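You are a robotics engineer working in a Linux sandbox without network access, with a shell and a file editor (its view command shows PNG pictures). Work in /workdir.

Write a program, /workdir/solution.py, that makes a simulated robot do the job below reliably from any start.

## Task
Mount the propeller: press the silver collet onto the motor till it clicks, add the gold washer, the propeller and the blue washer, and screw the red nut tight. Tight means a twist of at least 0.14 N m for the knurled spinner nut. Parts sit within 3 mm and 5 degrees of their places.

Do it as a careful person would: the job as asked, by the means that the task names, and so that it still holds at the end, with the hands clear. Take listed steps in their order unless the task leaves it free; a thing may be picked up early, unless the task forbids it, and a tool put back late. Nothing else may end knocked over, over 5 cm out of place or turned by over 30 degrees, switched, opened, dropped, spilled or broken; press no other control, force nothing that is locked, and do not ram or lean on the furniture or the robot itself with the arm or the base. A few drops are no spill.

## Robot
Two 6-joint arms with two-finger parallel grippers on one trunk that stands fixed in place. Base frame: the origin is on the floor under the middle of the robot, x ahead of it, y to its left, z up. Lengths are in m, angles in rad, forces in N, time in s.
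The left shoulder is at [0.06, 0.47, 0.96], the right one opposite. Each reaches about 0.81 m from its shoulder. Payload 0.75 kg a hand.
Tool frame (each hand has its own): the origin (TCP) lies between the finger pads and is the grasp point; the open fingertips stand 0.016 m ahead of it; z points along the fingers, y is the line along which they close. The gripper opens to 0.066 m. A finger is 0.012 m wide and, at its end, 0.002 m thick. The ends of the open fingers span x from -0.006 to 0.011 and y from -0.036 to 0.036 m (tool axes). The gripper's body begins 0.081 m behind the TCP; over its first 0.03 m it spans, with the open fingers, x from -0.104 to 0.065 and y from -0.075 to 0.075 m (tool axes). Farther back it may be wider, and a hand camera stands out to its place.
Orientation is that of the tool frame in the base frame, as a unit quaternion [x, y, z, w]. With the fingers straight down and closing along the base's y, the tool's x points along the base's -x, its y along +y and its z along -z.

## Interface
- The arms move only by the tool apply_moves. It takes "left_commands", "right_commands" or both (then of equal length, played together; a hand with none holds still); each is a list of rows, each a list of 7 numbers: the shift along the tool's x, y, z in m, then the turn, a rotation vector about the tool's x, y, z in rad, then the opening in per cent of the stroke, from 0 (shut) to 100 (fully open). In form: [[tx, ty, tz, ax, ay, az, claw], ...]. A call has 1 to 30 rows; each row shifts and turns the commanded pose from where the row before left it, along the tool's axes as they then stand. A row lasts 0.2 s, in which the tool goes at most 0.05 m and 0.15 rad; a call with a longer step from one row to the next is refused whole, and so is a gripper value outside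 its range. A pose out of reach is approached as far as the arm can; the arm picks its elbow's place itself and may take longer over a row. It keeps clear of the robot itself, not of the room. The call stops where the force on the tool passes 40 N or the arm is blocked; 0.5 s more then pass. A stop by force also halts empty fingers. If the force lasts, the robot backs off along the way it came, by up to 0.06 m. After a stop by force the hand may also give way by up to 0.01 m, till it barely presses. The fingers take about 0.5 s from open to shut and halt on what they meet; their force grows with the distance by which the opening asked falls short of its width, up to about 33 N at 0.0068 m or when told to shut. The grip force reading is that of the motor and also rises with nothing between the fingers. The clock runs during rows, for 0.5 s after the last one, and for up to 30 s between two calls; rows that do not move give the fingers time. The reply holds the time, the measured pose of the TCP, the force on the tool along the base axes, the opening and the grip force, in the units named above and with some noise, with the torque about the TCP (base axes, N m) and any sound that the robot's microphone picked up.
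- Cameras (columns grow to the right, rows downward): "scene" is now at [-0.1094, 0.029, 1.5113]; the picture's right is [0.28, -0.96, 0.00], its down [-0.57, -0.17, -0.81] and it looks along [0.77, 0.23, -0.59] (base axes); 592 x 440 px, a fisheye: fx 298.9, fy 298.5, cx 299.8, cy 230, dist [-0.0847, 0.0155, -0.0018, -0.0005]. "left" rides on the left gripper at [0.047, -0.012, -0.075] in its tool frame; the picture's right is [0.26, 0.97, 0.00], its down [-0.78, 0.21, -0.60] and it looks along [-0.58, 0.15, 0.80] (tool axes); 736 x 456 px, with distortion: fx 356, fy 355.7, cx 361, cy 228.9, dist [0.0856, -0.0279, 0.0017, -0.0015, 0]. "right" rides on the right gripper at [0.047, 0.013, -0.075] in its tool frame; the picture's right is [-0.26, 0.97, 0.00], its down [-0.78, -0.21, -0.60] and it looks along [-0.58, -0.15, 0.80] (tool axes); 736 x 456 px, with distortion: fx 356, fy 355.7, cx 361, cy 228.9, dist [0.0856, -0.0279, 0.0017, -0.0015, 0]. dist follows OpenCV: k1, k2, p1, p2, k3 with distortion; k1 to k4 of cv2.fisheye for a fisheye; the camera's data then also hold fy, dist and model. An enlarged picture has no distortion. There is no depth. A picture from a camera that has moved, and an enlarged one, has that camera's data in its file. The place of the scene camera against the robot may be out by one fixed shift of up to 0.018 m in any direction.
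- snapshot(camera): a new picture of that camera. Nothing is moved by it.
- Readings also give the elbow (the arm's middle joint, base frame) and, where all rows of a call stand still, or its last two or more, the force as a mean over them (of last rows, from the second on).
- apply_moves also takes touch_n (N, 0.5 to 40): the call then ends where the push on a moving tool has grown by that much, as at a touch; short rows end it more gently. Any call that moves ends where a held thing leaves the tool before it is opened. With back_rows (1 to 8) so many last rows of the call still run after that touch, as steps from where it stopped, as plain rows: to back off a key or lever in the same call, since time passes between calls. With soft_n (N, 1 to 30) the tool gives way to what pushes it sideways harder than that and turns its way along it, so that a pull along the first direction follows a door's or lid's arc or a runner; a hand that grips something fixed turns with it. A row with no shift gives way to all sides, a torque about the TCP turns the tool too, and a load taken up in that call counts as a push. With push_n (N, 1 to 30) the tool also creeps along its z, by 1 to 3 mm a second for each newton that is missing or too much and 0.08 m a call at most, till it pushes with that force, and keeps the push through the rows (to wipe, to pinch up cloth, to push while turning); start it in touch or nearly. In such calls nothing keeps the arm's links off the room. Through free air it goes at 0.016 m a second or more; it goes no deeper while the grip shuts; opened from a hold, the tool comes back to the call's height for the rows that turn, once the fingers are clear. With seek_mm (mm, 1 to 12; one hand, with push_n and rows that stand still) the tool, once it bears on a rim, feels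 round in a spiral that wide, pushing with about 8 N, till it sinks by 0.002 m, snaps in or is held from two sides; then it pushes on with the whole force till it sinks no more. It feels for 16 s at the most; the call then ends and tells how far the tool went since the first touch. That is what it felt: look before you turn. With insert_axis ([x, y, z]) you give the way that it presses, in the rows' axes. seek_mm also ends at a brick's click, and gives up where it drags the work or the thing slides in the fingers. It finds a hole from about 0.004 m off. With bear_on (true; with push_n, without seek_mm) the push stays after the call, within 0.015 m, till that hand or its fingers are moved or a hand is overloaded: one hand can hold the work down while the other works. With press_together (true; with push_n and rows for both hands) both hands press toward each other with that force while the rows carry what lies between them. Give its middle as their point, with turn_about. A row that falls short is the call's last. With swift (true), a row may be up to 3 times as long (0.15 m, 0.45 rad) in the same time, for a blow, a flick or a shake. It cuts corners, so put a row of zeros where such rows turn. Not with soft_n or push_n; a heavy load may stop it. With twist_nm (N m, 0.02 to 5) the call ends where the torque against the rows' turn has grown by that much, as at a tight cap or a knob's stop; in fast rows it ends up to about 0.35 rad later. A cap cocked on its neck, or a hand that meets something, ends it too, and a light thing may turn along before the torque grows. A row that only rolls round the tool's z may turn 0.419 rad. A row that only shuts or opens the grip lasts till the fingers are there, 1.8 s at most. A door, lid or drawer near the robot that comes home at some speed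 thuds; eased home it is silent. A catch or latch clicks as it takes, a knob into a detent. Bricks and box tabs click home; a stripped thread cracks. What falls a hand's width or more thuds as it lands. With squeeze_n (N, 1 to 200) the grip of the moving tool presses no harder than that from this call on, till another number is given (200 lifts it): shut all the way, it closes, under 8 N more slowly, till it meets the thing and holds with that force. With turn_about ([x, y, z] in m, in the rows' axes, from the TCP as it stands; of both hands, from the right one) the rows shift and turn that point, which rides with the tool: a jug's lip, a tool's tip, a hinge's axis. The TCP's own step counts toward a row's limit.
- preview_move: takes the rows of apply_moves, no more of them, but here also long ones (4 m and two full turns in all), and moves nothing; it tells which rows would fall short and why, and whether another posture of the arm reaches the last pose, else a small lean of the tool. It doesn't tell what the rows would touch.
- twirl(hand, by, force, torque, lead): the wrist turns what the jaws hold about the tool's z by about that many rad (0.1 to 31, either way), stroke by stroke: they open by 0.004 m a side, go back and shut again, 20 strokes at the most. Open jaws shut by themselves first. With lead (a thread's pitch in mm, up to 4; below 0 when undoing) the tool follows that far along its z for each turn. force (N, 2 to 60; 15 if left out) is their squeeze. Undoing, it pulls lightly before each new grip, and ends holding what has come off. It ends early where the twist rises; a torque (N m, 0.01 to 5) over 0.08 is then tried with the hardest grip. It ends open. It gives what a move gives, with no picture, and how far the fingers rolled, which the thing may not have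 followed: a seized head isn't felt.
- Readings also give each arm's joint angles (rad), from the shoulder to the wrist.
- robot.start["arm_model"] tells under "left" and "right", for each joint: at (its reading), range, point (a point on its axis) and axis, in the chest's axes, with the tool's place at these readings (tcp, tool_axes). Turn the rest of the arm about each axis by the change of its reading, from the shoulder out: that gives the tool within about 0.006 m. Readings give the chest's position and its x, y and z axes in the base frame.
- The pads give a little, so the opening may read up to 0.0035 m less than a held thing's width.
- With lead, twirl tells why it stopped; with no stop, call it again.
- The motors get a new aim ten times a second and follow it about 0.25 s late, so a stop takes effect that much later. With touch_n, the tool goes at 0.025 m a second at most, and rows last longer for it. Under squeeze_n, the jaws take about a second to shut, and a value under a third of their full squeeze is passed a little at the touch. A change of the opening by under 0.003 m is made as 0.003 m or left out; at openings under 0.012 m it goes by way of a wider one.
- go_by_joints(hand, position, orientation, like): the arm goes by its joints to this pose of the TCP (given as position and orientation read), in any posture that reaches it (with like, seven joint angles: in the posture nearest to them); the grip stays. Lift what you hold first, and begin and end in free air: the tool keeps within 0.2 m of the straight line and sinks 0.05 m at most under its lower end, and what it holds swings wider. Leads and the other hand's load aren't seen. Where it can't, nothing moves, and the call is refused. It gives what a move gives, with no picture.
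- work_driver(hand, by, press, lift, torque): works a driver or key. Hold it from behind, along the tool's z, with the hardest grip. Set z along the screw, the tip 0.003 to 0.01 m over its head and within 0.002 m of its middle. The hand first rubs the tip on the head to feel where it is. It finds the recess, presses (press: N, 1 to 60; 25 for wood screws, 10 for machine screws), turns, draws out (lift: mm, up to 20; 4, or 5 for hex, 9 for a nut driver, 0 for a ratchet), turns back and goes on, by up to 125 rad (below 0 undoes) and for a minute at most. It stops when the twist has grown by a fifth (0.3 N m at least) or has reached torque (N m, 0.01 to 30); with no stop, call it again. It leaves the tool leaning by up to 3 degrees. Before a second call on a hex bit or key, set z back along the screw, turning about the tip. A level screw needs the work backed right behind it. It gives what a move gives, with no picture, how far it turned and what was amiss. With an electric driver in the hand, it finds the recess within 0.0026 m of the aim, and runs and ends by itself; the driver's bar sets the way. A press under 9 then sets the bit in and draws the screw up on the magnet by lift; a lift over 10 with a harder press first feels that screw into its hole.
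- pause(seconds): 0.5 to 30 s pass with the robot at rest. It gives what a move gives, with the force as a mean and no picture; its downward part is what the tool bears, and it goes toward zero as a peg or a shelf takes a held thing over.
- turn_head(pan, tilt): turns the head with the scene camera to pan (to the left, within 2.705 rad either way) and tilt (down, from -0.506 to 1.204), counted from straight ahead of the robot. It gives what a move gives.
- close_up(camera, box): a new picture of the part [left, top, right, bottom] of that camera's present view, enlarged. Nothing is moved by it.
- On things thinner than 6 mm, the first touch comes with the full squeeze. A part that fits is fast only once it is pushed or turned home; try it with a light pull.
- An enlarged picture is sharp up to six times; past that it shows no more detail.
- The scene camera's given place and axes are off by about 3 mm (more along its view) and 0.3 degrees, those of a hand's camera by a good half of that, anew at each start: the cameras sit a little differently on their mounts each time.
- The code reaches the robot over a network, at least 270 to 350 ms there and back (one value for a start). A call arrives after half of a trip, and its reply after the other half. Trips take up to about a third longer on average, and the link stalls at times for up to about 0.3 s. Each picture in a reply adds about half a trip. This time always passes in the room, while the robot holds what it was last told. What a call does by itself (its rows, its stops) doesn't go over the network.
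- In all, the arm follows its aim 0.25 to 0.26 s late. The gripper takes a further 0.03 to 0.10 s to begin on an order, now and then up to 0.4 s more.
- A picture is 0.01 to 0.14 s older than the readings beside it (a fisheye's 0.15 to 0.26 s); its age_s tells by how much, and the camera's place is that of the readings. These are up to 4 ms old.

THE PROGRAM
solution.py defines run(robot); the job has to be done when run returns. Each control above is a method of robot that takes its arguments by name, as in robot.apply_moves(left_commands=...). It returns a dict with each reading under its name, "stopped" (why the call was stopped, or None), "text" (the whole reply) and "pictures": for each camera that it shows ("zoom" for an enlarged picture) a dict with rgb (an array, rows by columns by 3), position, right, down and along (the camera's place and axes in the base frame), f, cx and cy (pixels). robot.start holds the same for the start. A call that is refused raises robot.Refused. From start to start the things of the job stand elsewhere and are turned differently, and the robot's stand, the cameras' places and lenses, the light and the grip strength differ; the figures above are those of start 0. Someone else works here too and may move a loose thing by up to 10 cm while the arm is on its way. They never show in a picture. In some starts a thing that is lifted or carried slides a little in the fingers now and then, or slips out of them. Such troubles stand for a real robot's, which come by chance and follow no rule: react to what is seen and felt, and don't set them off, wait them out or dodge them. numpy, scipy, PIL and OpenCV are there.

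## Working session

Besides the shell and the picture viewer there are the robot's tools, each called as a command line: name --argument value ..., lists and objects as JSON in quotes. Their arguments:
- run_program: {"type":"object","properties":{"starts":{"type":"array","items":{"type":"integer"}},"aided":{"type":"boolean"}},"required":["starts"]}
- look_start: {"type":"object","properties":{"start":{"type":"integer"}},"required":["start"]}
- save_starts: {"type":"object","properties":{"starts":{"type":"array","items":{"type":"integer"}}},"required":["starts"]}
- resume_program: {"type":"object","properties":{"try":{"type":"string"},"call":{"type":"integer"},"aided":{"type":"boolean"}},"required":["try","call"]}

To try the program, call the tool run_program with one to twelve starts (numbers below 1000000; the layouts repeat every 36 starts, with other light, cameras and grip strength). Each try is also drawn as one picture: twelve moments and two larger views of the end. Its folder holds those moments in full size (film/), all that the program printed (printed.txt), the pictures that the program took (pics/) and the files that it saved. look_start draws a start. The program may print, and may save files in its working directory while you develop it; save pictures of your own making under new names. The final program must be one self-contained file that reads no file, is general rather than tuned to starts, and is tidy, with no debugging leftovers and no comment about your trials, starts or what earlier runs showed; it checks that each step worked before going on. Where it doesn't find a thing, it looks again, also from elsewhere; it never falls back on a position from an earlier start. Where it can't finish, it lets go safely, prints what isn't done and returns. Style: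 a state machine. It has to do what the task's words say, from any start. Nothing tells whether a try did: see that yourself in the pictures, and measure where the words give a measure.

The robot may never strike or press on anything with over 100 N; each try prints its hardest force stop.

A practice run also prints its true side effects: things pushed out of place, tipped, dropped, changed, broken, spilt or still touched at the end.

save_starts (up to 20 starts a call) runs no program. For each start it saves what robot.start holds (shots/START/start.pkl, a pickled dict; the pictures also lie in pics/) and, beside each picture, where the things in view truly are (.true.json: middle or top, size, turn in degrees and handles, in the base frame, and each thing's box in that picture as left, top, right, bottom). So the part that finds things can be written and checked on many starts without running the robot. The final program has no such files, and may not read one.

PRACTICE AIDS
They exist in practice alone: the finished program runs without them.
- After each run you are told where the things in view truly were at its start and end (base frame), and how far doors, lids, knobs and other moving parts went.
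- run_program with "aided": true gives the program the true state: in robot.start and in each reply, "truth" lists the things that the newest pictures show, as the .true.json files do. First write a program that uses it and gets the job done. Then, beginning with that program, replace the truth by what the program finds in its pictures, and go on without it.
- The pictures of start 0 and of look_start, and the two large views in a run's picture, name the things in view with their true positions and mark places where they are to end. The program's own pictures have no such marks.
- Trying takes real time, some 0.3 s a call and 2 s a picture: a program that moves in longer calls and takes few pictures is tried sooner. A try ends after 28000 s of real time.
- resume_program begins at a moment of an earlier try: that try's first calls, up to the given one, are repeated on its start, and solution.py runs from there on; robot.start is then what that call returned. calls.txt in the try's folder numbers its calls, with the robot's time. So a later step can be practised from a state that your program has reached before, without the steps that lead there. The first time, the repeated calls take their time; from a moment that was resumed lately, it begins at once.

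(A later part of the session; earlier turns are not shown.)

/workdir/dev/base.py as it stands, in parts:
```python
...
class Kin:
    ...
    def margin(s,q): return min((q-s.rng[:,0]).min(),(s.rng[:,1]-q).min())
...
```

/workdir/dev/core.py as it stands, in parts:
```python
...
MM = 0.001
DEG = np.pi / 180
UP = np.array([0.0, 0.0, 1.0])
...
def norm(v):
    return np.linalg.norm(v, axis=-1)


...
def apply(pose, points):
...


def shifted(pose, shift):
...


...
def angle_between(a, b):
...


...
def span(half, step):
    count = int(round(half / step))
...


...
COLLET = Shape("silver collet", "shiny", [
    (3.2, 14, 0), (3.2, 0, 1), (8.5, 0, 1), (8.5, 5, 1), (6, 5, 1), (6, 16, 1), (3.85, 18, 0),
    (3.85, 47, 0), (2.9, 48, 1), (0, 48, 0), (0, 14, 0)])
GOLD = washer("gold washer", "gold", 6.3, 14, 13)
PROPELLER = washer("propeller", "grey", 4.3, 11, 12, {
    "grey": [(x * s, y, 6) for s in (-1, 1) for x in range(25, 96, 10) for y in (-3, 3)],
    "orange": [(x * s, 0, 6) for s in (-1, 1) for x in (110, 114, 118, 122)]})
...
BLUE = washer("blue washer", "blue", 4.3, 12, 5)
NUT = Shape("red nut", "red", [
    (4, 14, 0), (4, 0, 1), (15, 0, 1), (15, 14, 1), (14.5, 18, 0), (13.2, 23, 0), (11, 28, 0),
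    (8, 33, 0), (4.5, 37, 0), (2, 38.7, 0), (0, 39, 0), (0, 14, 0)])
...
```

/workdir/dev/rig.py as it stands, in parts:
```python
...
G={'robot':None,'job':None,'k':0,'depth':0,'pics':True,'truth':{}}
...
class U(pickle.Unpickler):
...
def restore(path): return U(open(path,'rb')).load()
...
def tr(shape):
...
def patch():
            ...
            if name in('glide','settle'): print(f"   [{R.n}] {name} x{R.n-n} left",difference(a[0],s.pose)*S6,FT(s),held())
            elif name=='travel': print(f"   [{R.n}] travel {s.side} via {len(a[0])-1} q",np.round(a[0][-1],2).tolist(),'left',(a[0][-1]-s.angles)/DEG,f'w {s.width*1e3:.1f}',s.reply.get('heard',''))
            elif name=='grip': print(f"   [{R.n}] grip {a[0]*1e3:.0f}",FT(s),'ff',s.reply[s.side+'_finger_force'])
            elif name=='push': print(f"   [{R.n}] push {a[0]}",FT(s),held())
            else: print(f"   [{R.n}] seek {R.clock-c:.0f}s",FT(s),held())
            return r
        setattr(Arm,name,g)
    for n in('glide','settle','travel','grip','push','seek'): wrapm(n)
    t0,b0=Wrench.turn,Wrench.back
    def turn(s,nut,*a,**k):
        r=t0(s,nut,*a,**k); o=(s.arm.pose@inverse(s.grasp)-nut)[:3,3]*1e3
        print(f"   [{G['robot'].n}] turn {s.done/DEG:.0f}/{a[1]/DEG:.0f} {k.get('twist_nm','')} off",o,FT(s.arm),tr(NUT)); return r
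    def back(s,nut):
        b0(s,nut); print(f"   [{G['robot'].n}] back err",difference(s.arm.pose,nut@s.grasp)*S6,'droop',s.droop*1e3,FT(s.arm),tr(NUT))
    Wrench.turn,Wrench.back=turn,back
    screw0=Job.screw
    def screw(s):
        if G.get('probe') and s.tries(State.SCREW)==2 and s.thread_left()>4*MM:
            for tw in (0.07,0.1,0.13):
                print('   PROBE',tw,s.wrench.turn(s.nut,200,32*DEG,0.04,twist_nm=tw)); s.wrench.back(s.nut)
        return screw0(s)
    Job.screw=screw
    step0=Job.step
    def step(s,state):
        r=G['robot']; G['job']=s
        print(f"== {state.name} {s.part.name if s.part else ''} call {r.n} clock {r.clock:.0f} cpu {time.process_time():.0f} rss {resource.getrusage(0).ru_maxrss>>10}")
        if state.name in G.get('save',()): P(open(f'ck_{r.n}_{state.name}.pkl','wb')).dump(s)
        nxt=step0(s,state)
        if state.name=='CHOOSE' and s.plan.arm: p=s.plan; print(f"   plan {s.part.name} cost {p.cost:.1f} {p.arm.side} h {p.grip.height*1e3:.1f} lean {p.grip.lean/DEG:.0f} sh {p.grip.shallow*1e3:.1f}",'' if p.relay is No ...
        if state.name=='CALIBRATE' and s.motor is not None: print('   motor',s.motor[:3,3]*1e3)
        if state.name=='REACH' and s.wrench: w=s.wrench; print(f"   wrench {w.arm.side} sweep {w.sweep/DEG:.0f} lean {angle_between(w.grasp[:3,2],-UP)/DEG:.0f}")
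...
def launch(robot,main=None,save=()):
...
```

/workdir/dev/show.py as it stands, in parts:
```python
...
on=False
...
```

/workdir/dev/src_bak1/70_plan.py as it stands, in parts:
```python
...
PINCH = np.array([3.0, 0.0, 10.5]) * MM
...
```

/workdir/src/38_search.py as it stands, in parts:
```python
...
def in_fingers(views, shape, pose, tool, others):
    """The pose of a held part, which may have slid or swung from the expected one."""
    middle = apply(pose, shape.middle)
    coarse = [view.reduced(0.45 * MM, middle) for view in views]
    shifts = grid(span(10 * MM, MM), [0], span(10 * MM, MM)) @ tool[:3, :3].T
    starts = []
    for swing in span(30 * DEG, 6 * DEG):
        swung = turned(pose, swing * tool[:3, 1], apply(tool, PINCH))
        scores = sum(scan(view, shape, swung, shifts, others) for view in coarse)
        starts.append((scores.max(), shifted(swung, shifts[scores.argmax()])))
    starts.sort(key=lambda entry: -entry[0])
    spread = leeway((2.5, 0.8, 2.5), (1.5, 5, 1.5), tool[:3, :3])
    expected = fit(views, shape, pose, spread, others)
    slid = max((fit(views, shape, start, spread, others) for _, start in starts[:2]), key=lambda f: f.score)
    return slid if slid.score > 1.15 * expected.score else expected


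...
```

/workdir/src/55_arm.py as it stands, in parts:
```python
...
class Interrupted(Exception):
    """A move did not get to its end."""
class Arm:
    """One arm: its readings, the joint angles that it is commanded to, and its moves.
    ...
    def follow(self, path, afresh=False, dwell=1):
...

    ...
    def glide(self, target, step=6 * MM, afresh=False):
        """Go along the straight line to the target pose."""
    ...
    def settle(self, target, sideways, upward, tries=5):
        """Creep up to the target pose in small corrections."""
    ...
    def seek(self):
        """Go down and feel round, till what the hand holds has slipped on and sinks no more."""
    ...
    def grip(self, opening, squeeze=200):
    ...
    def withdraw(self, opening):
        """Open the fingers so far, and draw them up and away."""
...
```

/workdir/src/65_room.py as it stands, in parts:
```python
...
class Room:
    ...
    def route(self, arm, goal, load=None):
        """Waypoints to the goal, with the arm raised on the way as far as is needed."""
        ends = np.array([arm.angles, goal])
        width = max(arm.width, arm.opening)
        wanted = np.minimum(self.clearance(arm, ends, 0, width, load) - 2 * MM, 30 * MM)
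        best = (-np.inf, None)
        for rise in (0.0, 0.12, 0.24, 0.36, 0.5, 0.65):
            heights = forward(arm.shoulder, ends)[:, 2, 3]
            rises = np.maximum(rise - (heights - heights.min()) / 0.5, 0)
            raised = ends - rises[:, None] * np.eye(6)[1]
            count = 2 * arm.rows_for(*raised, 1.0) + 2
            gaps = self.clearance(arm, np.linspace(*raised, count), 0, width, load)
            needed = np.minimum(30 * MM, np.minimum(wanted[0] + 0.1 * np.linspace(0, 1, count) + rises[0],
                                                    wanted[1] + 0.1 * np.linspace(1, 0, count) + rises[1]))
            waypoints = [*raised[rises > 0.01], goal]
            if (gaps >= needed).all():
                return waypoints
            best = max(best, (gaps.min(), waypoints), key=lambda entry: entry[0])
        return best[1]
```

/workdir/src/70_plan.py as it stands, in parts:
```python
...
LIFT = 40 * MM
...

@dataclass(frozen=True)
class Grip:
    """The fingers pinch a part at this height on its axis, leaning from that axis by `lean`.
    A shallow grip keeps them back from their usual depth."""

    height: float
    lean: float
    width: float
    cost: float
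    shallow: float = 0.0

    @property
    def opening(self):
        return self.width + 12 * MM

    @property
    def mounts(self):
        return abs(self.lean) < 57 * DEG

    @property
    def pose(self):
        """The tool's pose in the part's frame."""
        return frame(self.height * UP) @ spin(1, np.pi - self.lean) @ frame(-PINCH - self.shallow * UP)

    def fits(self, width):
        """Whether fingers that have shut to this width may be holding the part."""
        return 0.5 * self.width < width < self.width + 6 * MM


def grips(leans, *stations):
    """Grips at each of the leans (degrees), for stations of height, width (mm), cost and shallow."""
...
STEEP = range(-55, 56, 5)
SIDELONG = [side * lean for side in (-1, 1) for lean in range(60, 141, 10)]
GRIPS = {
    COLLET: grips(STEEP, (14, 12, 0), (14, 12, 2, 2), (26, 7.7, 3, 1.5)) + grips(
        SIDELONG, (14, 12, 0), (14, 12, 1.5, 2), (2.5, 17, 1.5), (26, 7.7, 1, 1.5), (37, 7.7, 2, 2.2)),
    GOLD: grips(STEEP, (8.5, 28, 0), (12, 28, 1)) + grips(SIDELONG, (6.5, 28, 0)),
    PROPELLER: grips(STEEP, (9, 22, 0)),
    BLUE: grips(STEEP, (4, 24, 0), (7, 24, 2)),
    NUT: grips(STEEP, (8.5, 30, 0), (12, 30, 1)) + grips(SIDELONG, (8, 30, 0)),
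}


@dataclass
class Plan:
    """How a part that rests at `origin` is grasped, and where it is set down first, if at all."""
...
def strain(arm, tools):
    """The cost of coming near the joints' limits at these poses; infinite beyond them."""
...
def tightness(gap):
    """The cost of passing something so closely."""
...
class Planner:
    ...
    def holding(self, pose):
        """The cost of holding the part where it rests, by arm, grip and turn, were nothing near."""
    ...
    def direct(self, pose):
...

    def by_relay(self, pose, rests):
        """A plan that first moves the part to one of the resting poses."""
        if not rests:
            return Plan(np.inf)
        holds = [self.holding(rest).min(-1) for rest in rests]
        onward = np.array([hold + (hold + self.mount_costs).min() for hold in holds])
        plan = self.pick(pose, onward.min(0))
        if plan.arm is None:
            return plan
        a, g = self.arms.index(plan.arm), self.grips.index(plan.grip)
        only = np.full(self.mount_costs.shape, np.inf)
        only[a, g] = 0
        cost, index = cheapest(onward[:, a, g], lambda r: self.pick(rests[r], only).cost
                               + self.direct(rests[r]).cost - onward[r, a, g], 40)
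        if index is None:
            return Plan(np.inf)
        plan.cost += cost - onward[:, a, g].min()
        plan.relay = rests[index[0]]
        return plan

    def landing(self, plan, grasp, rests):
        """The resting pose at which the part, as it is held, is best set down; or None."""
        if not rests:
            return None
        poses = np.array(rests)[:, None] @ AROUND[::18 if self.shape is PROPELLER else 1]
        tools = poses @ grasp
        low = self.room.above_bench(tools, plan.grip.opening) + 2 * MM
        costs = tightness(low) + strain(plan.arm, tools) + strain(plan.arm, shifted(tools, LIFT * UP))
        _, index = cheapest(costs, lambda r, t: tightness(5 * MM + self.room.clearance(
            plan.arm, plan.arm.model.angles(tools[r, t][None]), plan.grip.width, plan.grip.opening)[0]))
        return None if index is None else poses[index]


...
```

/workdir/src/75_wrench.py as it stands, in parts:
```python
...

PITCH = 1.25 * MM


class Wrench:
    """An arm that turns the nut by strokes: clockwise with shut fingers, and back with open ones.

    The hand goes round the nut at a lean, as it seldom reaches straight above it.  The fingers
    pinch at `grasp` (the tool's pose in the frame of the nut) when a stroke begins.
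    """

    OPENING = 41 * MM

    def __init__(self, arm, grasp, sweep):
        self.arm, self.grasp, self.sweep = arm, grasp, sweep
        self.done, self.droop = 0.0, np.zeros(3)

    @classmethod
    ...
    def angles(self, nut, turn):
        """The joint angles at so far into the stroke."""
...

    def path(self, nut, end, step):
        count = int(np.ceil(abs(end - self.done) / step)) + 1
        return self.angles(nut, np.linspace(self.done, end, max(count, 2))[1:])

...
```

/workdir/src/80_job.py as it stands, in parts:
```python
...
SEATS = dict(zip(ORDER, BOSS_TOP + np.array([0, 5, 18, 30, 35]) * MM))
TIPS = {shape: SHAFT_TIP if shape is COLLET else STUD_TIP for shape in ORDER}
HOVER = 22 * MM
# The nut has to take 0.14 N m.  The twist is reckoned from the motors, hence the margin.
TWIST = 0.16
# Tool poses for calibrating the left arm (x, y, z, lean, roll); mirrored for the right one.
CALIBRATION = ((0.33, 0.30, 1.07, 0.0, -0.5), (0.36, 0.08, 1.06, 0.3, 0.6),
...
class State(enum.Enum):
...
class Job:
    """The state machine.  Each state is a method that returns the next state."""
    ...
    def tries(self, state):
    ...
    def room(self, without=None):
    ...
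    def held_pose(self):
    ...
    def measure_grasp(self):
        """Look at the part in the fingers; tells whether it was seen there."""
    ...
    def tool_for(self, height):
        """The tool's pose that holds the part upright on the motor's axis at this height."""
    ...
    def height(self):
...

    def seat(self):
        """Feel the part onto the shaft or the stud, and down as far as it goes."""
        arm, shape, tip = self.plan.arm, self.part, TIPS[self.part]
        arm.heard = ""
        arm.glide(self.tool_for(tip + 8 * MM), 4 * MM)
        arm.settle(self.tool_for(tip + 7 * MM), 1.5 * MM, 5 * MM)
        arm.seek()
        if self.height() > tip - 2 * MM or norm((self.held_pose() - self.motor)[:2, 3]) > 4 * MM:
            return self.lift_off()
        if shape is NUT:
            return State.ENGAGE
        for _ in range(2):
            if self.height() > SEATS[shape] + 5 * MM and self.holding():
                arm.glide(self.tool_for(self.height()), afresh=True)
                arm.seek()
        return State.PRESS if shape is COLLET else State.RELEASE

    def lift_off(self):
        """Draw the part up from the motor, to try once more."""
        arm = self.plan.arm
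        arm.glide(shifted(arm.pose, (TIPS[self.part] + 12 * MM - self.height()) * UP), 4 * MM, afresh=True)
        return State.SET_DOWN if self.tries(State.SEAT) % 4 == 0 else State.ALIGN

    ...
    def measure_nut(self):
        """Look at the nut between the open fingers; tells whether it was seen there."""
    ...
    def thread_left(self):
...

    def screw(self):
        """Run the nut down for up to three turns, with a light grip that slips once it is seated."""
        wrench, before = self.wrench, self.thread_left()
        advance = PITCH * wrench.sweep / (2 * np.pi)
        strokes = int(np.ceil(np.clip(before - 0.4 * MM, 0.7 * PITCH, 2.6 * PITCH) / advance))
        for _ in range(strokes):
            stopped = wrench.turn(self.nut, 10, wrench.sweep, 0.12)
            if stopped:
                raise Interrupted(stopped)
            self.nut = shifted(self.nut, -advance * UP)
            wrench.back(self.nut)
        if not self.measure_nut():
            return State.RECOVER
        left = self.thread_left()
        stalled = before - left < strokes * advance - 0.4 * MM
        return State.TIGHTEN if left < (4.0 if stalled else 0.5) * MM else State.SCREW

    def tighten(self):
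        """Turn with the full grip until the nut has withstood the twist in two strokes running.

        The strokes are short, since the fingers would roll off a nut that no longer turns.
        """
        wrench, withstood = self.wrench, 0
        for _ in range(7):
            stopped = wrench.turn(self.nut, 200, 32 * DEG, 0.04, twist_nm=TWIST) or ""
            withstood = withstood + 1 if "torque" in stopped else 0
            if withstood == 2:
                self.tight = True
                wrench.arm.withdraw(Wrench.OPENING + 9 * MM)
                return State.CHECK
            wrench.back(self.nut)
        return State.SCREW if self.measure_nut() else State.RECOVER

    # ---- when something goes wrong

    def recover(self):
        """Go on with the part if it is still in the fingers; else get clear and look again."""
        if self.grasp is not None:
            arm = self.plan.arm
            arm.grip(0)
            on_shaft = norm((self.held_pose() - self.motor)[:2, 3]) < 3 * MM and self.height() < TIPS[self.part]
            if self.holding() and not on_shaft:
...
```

```bash
cd /workdir; python3 - <<'E'
def sub(f,a,b):
    s=open(f).read(); assert s.count(a)==1,(f,a,s.count(a)); open(f,'w').write(s.replace(a,b))
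def between(f,a,b,new):
    s=open(f).read(); i=s.index(a); j=s.index(b,i) if b else len(s); open(f,'w').write(s[:i]+new+s[j:])
A='src/55_arm.py'; P='src/70_plan.py'; W='src/75_wrench.py'; J='src/80_job.py'; R='src/65_room.py'; S='src/38_search.py'
between(P,'GRIPS = {','@dataclass\nclass Plan','''GRIPS = {
    COLLET: grips(STEEP, (15, 12, 0), (15, 12, 2, 2), (26, 7.7, 3, 1.5)) + grips(
        SIDELONG, (16, 12, 0), (16, 12, 1.5, 2), (2.5, 17, 1.5), (26, 7.7, 1, 1.5), (37, 7.7, 2, 2.2)),
    GOLD: grips(STEEP, (8.5, 28, 0), (12, 28, 1)) + grips(SIDELONG, (6.5, 28, 0, -3)),
    PROPELLER: grips(STEEP, (9, 22, 0)),
    BLUE: grips(STEEP, (4, 24, 0), (7, 24, 2)),
    NUT: (grips(STEEP, (8.5, 30, 0, -3.5), (8.5, 30, 0.4), (12, 30, 1))
          + grips(SIDELONG, (7.5, 30, 0, -4), (8, 30, 0.6))),
}


''')
sub(P,'''    A shallow grip keeps them back from their usual depth."""''','''    They stay back from their usual depth by `shallow`, or go deeper if that is below zero."""''')
sub(P,'''        onward = np.array([hold + (hold + self.mount_costs).min() for hold in holds])
''','''        onward = np.array([hold + (hold + self.mount_costs).min() + self.haul(pose, rest)
                           for hold, rest in zip(holds, rests)])
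''')
sub(P,'''+ self.direct(rests[r]).cost - onward[r, a, g], 40)''','''+ self.direct(rests[r]).cost + self.haul(pose, rests[r]) - onward[r, a, g], 40)''')
sub(P,'''    def by_relay(self''','''    def haul(self, start, end):
        """The cost of carrying the part between two resting poses: far, or high over the motor."""
        way = np.linspace(start[:2, 3], end[:2, 3], 20)
        passing = norm(way - self.room.motor[:2]).min() < min(0.1, norm(way[0] - self.room.motor[:2]) - 5 * MM)
        return 4 * norm(way[-1] - way[0]) + 1.5 * passing

    def by_relay(self''')
sub(P,'''        costs = tightness(low) + strain(plan.arm, tools) + strain(plan.arm, shifted(tools, LIFT * UP))
''','''        costs = tightness(low) + strain(plan.arm, tools) + strain(plan.arm, shifted(tools, LIFT * UP))
        costs += np.array([[self.haul(plan.origin, rest)] for rest in rests])
''')
sub(R,'for rise in (0.0, 0.12, 0.24, 0.36, 0.5, 0.65):','for rise in np.arange(0.0, 0.7, 0.06):')
sub(S,'for swing in span(30 * DEG, 6 * DEG):','for swing in span(48 * DEG, 6 * DEG):')

between(W,'PITCH = 1.25','class Wrench','''PITCH = 1.25 * MM
# The nut has to take 0.14 N m.  The twist is reckoned from the motors, hence the margin.
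TWIST = 0.2
FINE_STEPS = np.arange(1, 7) * 6 * DEG


''')
sub(W,'''        self.done, self.droop = 0.0, np.zeros(3)
''','''        self.done, self.droop, self.friction = 0.0, np.zeros(3), 0.0
''')
between(W,'    def path(self',None,'''    def move(self, nut, end):
        """Go round the nut to so far into the stroke."""
        count = max(int(np.ceil(abs(end - self.done) / 0.125)), 2)
        self.arm.follow(self.angles(nut, np.linspace(self.done, end, count + 1)[1:]), afresh=True)
        self.done = end

    def take(self, squeeze):
        self.arm.grip(0, squeeze)
        if abs(self.arm.width - 2 * NUT.radius) > 6 * MM:
            raise Interrupted("the fingers missed the nut")

    def back(self, nut):
        """Open and go back to where a stroke begins, learning how far the hand droops there."""
        self.arm.grip(self.OPENING)
        self.move(nut, 0.0)
        error = (nut @ self.grasp - self.arm.pose)[:3, 3]
        self.droop = np.clip(self.droop + (0.3, 0.3, 0.5) * error, -8 * MM, 8 * MM)

    def torque(self):
        """The torque about the nut's axis that holds the hand back, with the joints' friction."""
        reply, side = self.arm.reply, self.arm.side
        lever = -self.arm.pose[:3, :3] @ PINCH
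        return reply[side + "_wrist_torque"][2] + np.cross(lever, reply[side + "_ft_force"])[2]

    def tare(self, nut):
        """Measure the joints' friction in a short stroke with open fingers."""
        torques = []
        for end in FINE_STEPS[1:5]:
            self.move(nut, end)
            torques.append(self.torque())
        self.friction = np.median(torques)
        self.back(nut)

    def wring(self, nut, ends):
        """Turn with the full grip, piece by piece, until the nut takes the twist or the fingers
        begin to roll off it.  Gives the last twist, and whether the nut held back."""
        self.take(200)
        centre = apply(self.arm.pose, PINCH)
        for end in ends:
            self.move(nut, end)
            twist = self.torque() - self.friction
            if twist > TWIST or norm((apply(self.arm.pose, PINCH) - centre)[:2]) > 5 * MM:
                return twist, True
        return twist, False
''')

sub(J,'''# The nut has to take 0.14 N m.  The twist is reckoned from the motors, hence the margin.
TWIST = 0.16
''','')
between(J,'    def seat(self)','    def lift_off','''    def is_on(self):
        """Whether the held part is upright on the motor's axis, and down over its tip."""
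        pose = self.held_pose()
        return (self.height() < TIPS[self.part] - 2 * MM and norm((pose - self.motor)[:2, 3]) < 4.5 * MM
                and angle_between(pose[:3, 2], UP) < 10 * DEG)

    def seat(self):
        """Feel the part onto the shaft or the stud, and down as far as it goes."""
        arm, shape, tip = self.plan.arm, self.part, TIPS[self.part]
        arm.heard = ""
        arm.glide(self.tool_for(tip + 8 * MM), 4 * MM)
        arm.settle(self.tool_for(tip + 7 * MM), 1.1 * MM, 5 * MM)
        arm.seek()
        if not self.is_on():
            return self.lift_off()
        if shape is NUT:
            return State.ENGAGE
        # A ring that tips over in the fingers also lets the hand sink, so it has to be seen.
        if shape is not COLLET and not ((self.measure_grasp() or self.tries(State.SEAT) > 2) and self.is_on()):
            return self.lift_off()
        for _ in range(2):
            if self.height() > SEATS[shape] + 5 * MM and self.holding():
                arm.glide(self.tool_for(self.height()), afresh=True)
                arm.seek()
        return State.PRESS if shape is COLLET else State.RELEASE

''')
between(J,'    def screw(self','    # ---- when something goes wrong','''    def screw(self):
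        """Run the nut down in whole strokes with a light grip, until it is near its seat."""
        wrench = self.wrench
        advance = PITCH * wrench.sweep / (2 * np.pi)
        strokes = int(min(self.thread_left() - 2.6 * MM, 3 * PITCH) / advance)
        if strokes < 1:
            return State.TIGHTEN
        for _ in range(strokes):
            wrench.take(10)
            wrench.move(self.nut, wrench.sweep)
            self.nut = shifted(self.nut, -advance * UP)
            wrench.back(self.nut)
        return State.SCREW if self.measure_nut() else State.RECOVER

    def tighten(self):
        """Turn on in pieces until the nut holds back; then grip anew and measure the twist."""
        wrench, held_back = self.wrench, False
        coarse_steps = np.linspace(0, wrench.sweep, int(wrench.sweep / (27 * DEG)) + 2)[1:]
        wrench.tare(self.nut)
        for _ in range(int((self.thread_left() / PITCH + 1) * 2 * np.pi / wrench.sweep) + 4):
            proving = held_back
            twist, held_back = wrench.wring(self.nut, FINE_STEPS if proving else coarse_steps)
            if proving and twist > TWIST:
                print(f"The nut withstands a twist of {twist:.2f} N m.")
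                self.tight = True
                wrench.arm.withdraw(Wrench.OPENING + 9 * MM)
                return State.CHECK
            lowered = min(PITCH * wrench.done / (2 * np.pi), max(self.thread_left(), 0))
            self.nut = shifted(self.nut, -lowered * UP)
            wrench.back(self.nut)
        return State.SCREW if self.measure_nut() else State.RECOVER

''')
s=open('dev/rig.py').read()
i=s.index("    t0,b0=Wrench.turn"); j=s.index("    step0=Job.step")
s=s[:i]+'''    m0=Wrench.move
    def move(s,nut,end):
        m0(s,nut,end); a=s.arm; o=(apply(a.pose,PINCH)-apply(nut@s.grasp,PINCH))*1e3
        print(f"   [{G['robot'].n}] {'turn' if a.opening==0 else 'open'} {end/DEG:.0f} off",o,f"M {s.torque():.2f} fr {s.friction:.2f} w {a.width*1e3:.1f}",tr(NUT),a.reply.get('heard',''))
    Wrench.move=move
'''+s[j:]
open('dev/rig.py','w').write(s)
E
python3 build.py; cat > solution.py <<'E'
import sys; sys.path.insert(0,'/workdir/dev')
import rig
def main(robot):
    job=rig.restore('/workdir/runs/020_start184/ck_199_SEAT.pkl'); st=rig.State.SEAT
    import core
    s0=core.Arm.settle
    core.Arm.settle=lambda s,t,a,b,**k: s0(s,t,max(a,0.0015),b,**k)
    for k in range(9):
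        job.visits[st,len(job.mounted)]+=1
        if st.name in('SURVEY','DONE'): break
        st=job.step(st)
def run(robot):
    rig.launch(robot, main)
E
ls runs/020_start184/ck*
```

```text
runs/020_start184/ck_110_CHOOSE.pkl
runs/020_start184/ck_147_CHOOSE.pkl
runs/020_start184/ck_159_SEAT.pkl
runs/020_start184/ck_185_CHOOSE.pkl
runs/020_start184/ck_199_SEAT.pkl
runs/020_start184/ck_51_CHOOSE.pkl
runs/020_start184/ck_65_SEAT.pkl
runs/020_start184/ck_83_CHOOSE.pkl
runs/020_start184/ck_94_SEAT.pkl
```

resume_program --try "020_start184" --call 199 --aided true

```text
start 184: the program ran to its end; ended at 573 s after 11 calls; force stops 0; side effects: prop nut is still touched; picture: runs/021_start184/film.png
truly, at the start (base frame, m): drive washer middle [0.279, 0.209, 0.867], turned -53.0 degrees; propeller middle [0.327, 0.288, 0.866], turned -83.0 degrees; prop washer middle [0.435, -0.053, 0.881], turned -115.0 degrees; collet middle [0.384, -0.07, 0.866], turned 173.0 degrees; knurled spinner nut middle [0.399, 0.153, 0.883], turned 62.0 degrees; multimeter lead middle [0.565, 0.198, 0.868]; black battery lead middle [0.598, -0.434, 0.871]; spare wing rib middle [0.55, 0.355, 0.862], turned -87.0 degrees; red battery lead middle [0.601, -0.427, 0.871]; peg block middle [0.471, -0.04, 0.872], turned -115.0 degrees; flight controller middle [0.613, -0.438, 0.869], turned 46.0 degrees; yellow data tail middle [0.635, -0.464, 0.895]; teal data tail middle [0.635, -0.466, 0.893]; lilac data tail middle [0.637, -0.463, 0.891]; flight battery middle [0.566, -0.288, 0.876], turned -90.0 degrees; black heat-shrink middle [0.653, -0.499, 0.904], turned -90.0 degrees
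truly, at the end (base frame, m): drive washer middle [0.405, 0.105, 0.974], turned 15.0 degrees; propeller middle [0.405, 0.105, 0.987], turned -127.0 degrees; prop washer middle [0.405, 0.106, 0.995], turned -136.0 degrees; collet middle [0.405, 0.105, 0.986], turned 77.0 degrees; knurled spinner nut middle [0.139, -0.038, 0.846], turned 64.0 degrees; transmitter switch middle [0.579, -0.795, 0.905], turned to -12.0 degrees (shut -12.0, open 12.0); black battery lead middle [0.598, -0.434, 0.871]; blue tape wrap middle [0.619, -0.539, 0.863], turned -166.0 degrees
truly, parts that move: multimeter dial turns from -50 (shut) to 50 (open) degrees: -50 at the start, -50 to -50 on the way, -50 at the end; tweezers prong turns from 0 (shut) to 5 (open) degrees: -0 at the start, -0 to -0 on the way, -0 at the end; transmitter switch turns from -12 (shut) to 12 (open) degrees: -12 at the start, -12 to -12 on the way, -12 at the end
```

```bash
cd /workdir; ls; ls runs | tail -20; cat solution.py; wc -l src/*.py; python3 dev/show.py 184 SEAT 99999 | head -60
```

```text
__pycache__
build.py
dev
pics
runs
sheet.py
shots
solution.py
src
start0
tab.py
v
018_start35
019_start144
019_start145
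019_start147
019_start151
019_start152
019_start154
020_start180
020_start181
020_start182
020_start183
020_start184
020_start185
020_start186
020_start187
020_start188
020_start189
020_start190
020_start191
021_start184
import sys; sys.path.insert(0,'/workdir/dev')
import rig
def main(robot):
    job=rig.restore('/workdir/runs/020_start184/ck_199_SEAT.pkl'); st=rig.State.SEAT
    import core
    s0=core.Arm.settle
    core.Arm.settle=lambda s,t,a,b,**k: s0(s,t,max(a,0.0015),b,**k)
    for k in range(9):
        job.visits[st,len(job.mounted)]+=1
        if st.name in('SURVEY','DONE'): break
        st=job.step(st)
def run(robot):
    rig.launch(robot, main)
    24 src/00_head.py
    77 src/10_geometry.py
   147 src/20_view.py
    36 src/25_hand.py
   275 src/30_shapes.py
    24 src/35_parts.py
   159 src/38_search.py
   116 src/40_bench.py
   125 src/50_kinematics.py
   186 src/55_arm.py
    78 src/60_eyes.py
   102 src/65_room.py
   265 src/70_plan.py
    91 src/75_wrench.py
   544 src/80_job.py
  2249 total
== SEAT blue washer call 0 clock 0
 [1] glide x1 left [1.2 0.7 -1.7 0.3 0.1 -0.2] F [7. 7.3 1.6] Tq [-0.12, 0.04, 0.05] w 22.8 | held [-1.2 -0.8 159.6] tilt 0.4
 [1] settle x0 left [1.2 0.7 -2.7 0.3 0.1 0.] F [7. 7.3 1.6] Tq [-0.12, 0.04, 0.05] w 22.8 | held [-1.2 -0.8 159.6] tilt 0.4
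 [2] seek 20s F [6.1 5.4 9.7] Tq [-0.03, 0.07, 0.04] w 22.4 | held [0.4 -0.5 130.1] tilt 3.6
 in_fingers blue washer: 407.5 98.8 134.5 tilt 1.0@178 sup 0.41 cov 1.00 col 0.91 moved(tool) [0.4 -0.1 -0.9 0.1 -3.6 0.1] T[405 105 135 t1 y-136.0] f001
== RELEASE blue washer call 5 clock 554
 [7] grip 36 F [-0.6 -1.8 -0.8] Tq [0.0, -0.04, -0.01] w 36.4 ff 0.0
== CHECK blue washer call 8 clock 562
 on_axis blue washer: 407.3 98.8 135.3 tilt 0.7@-42 sup 0.28 cov 1.00 col 0.85 off seat [-0. 0.5 0.] T[405 106 135 t0 y-136.0] f002
The blue washer is mounted.
END clock 572.2
```

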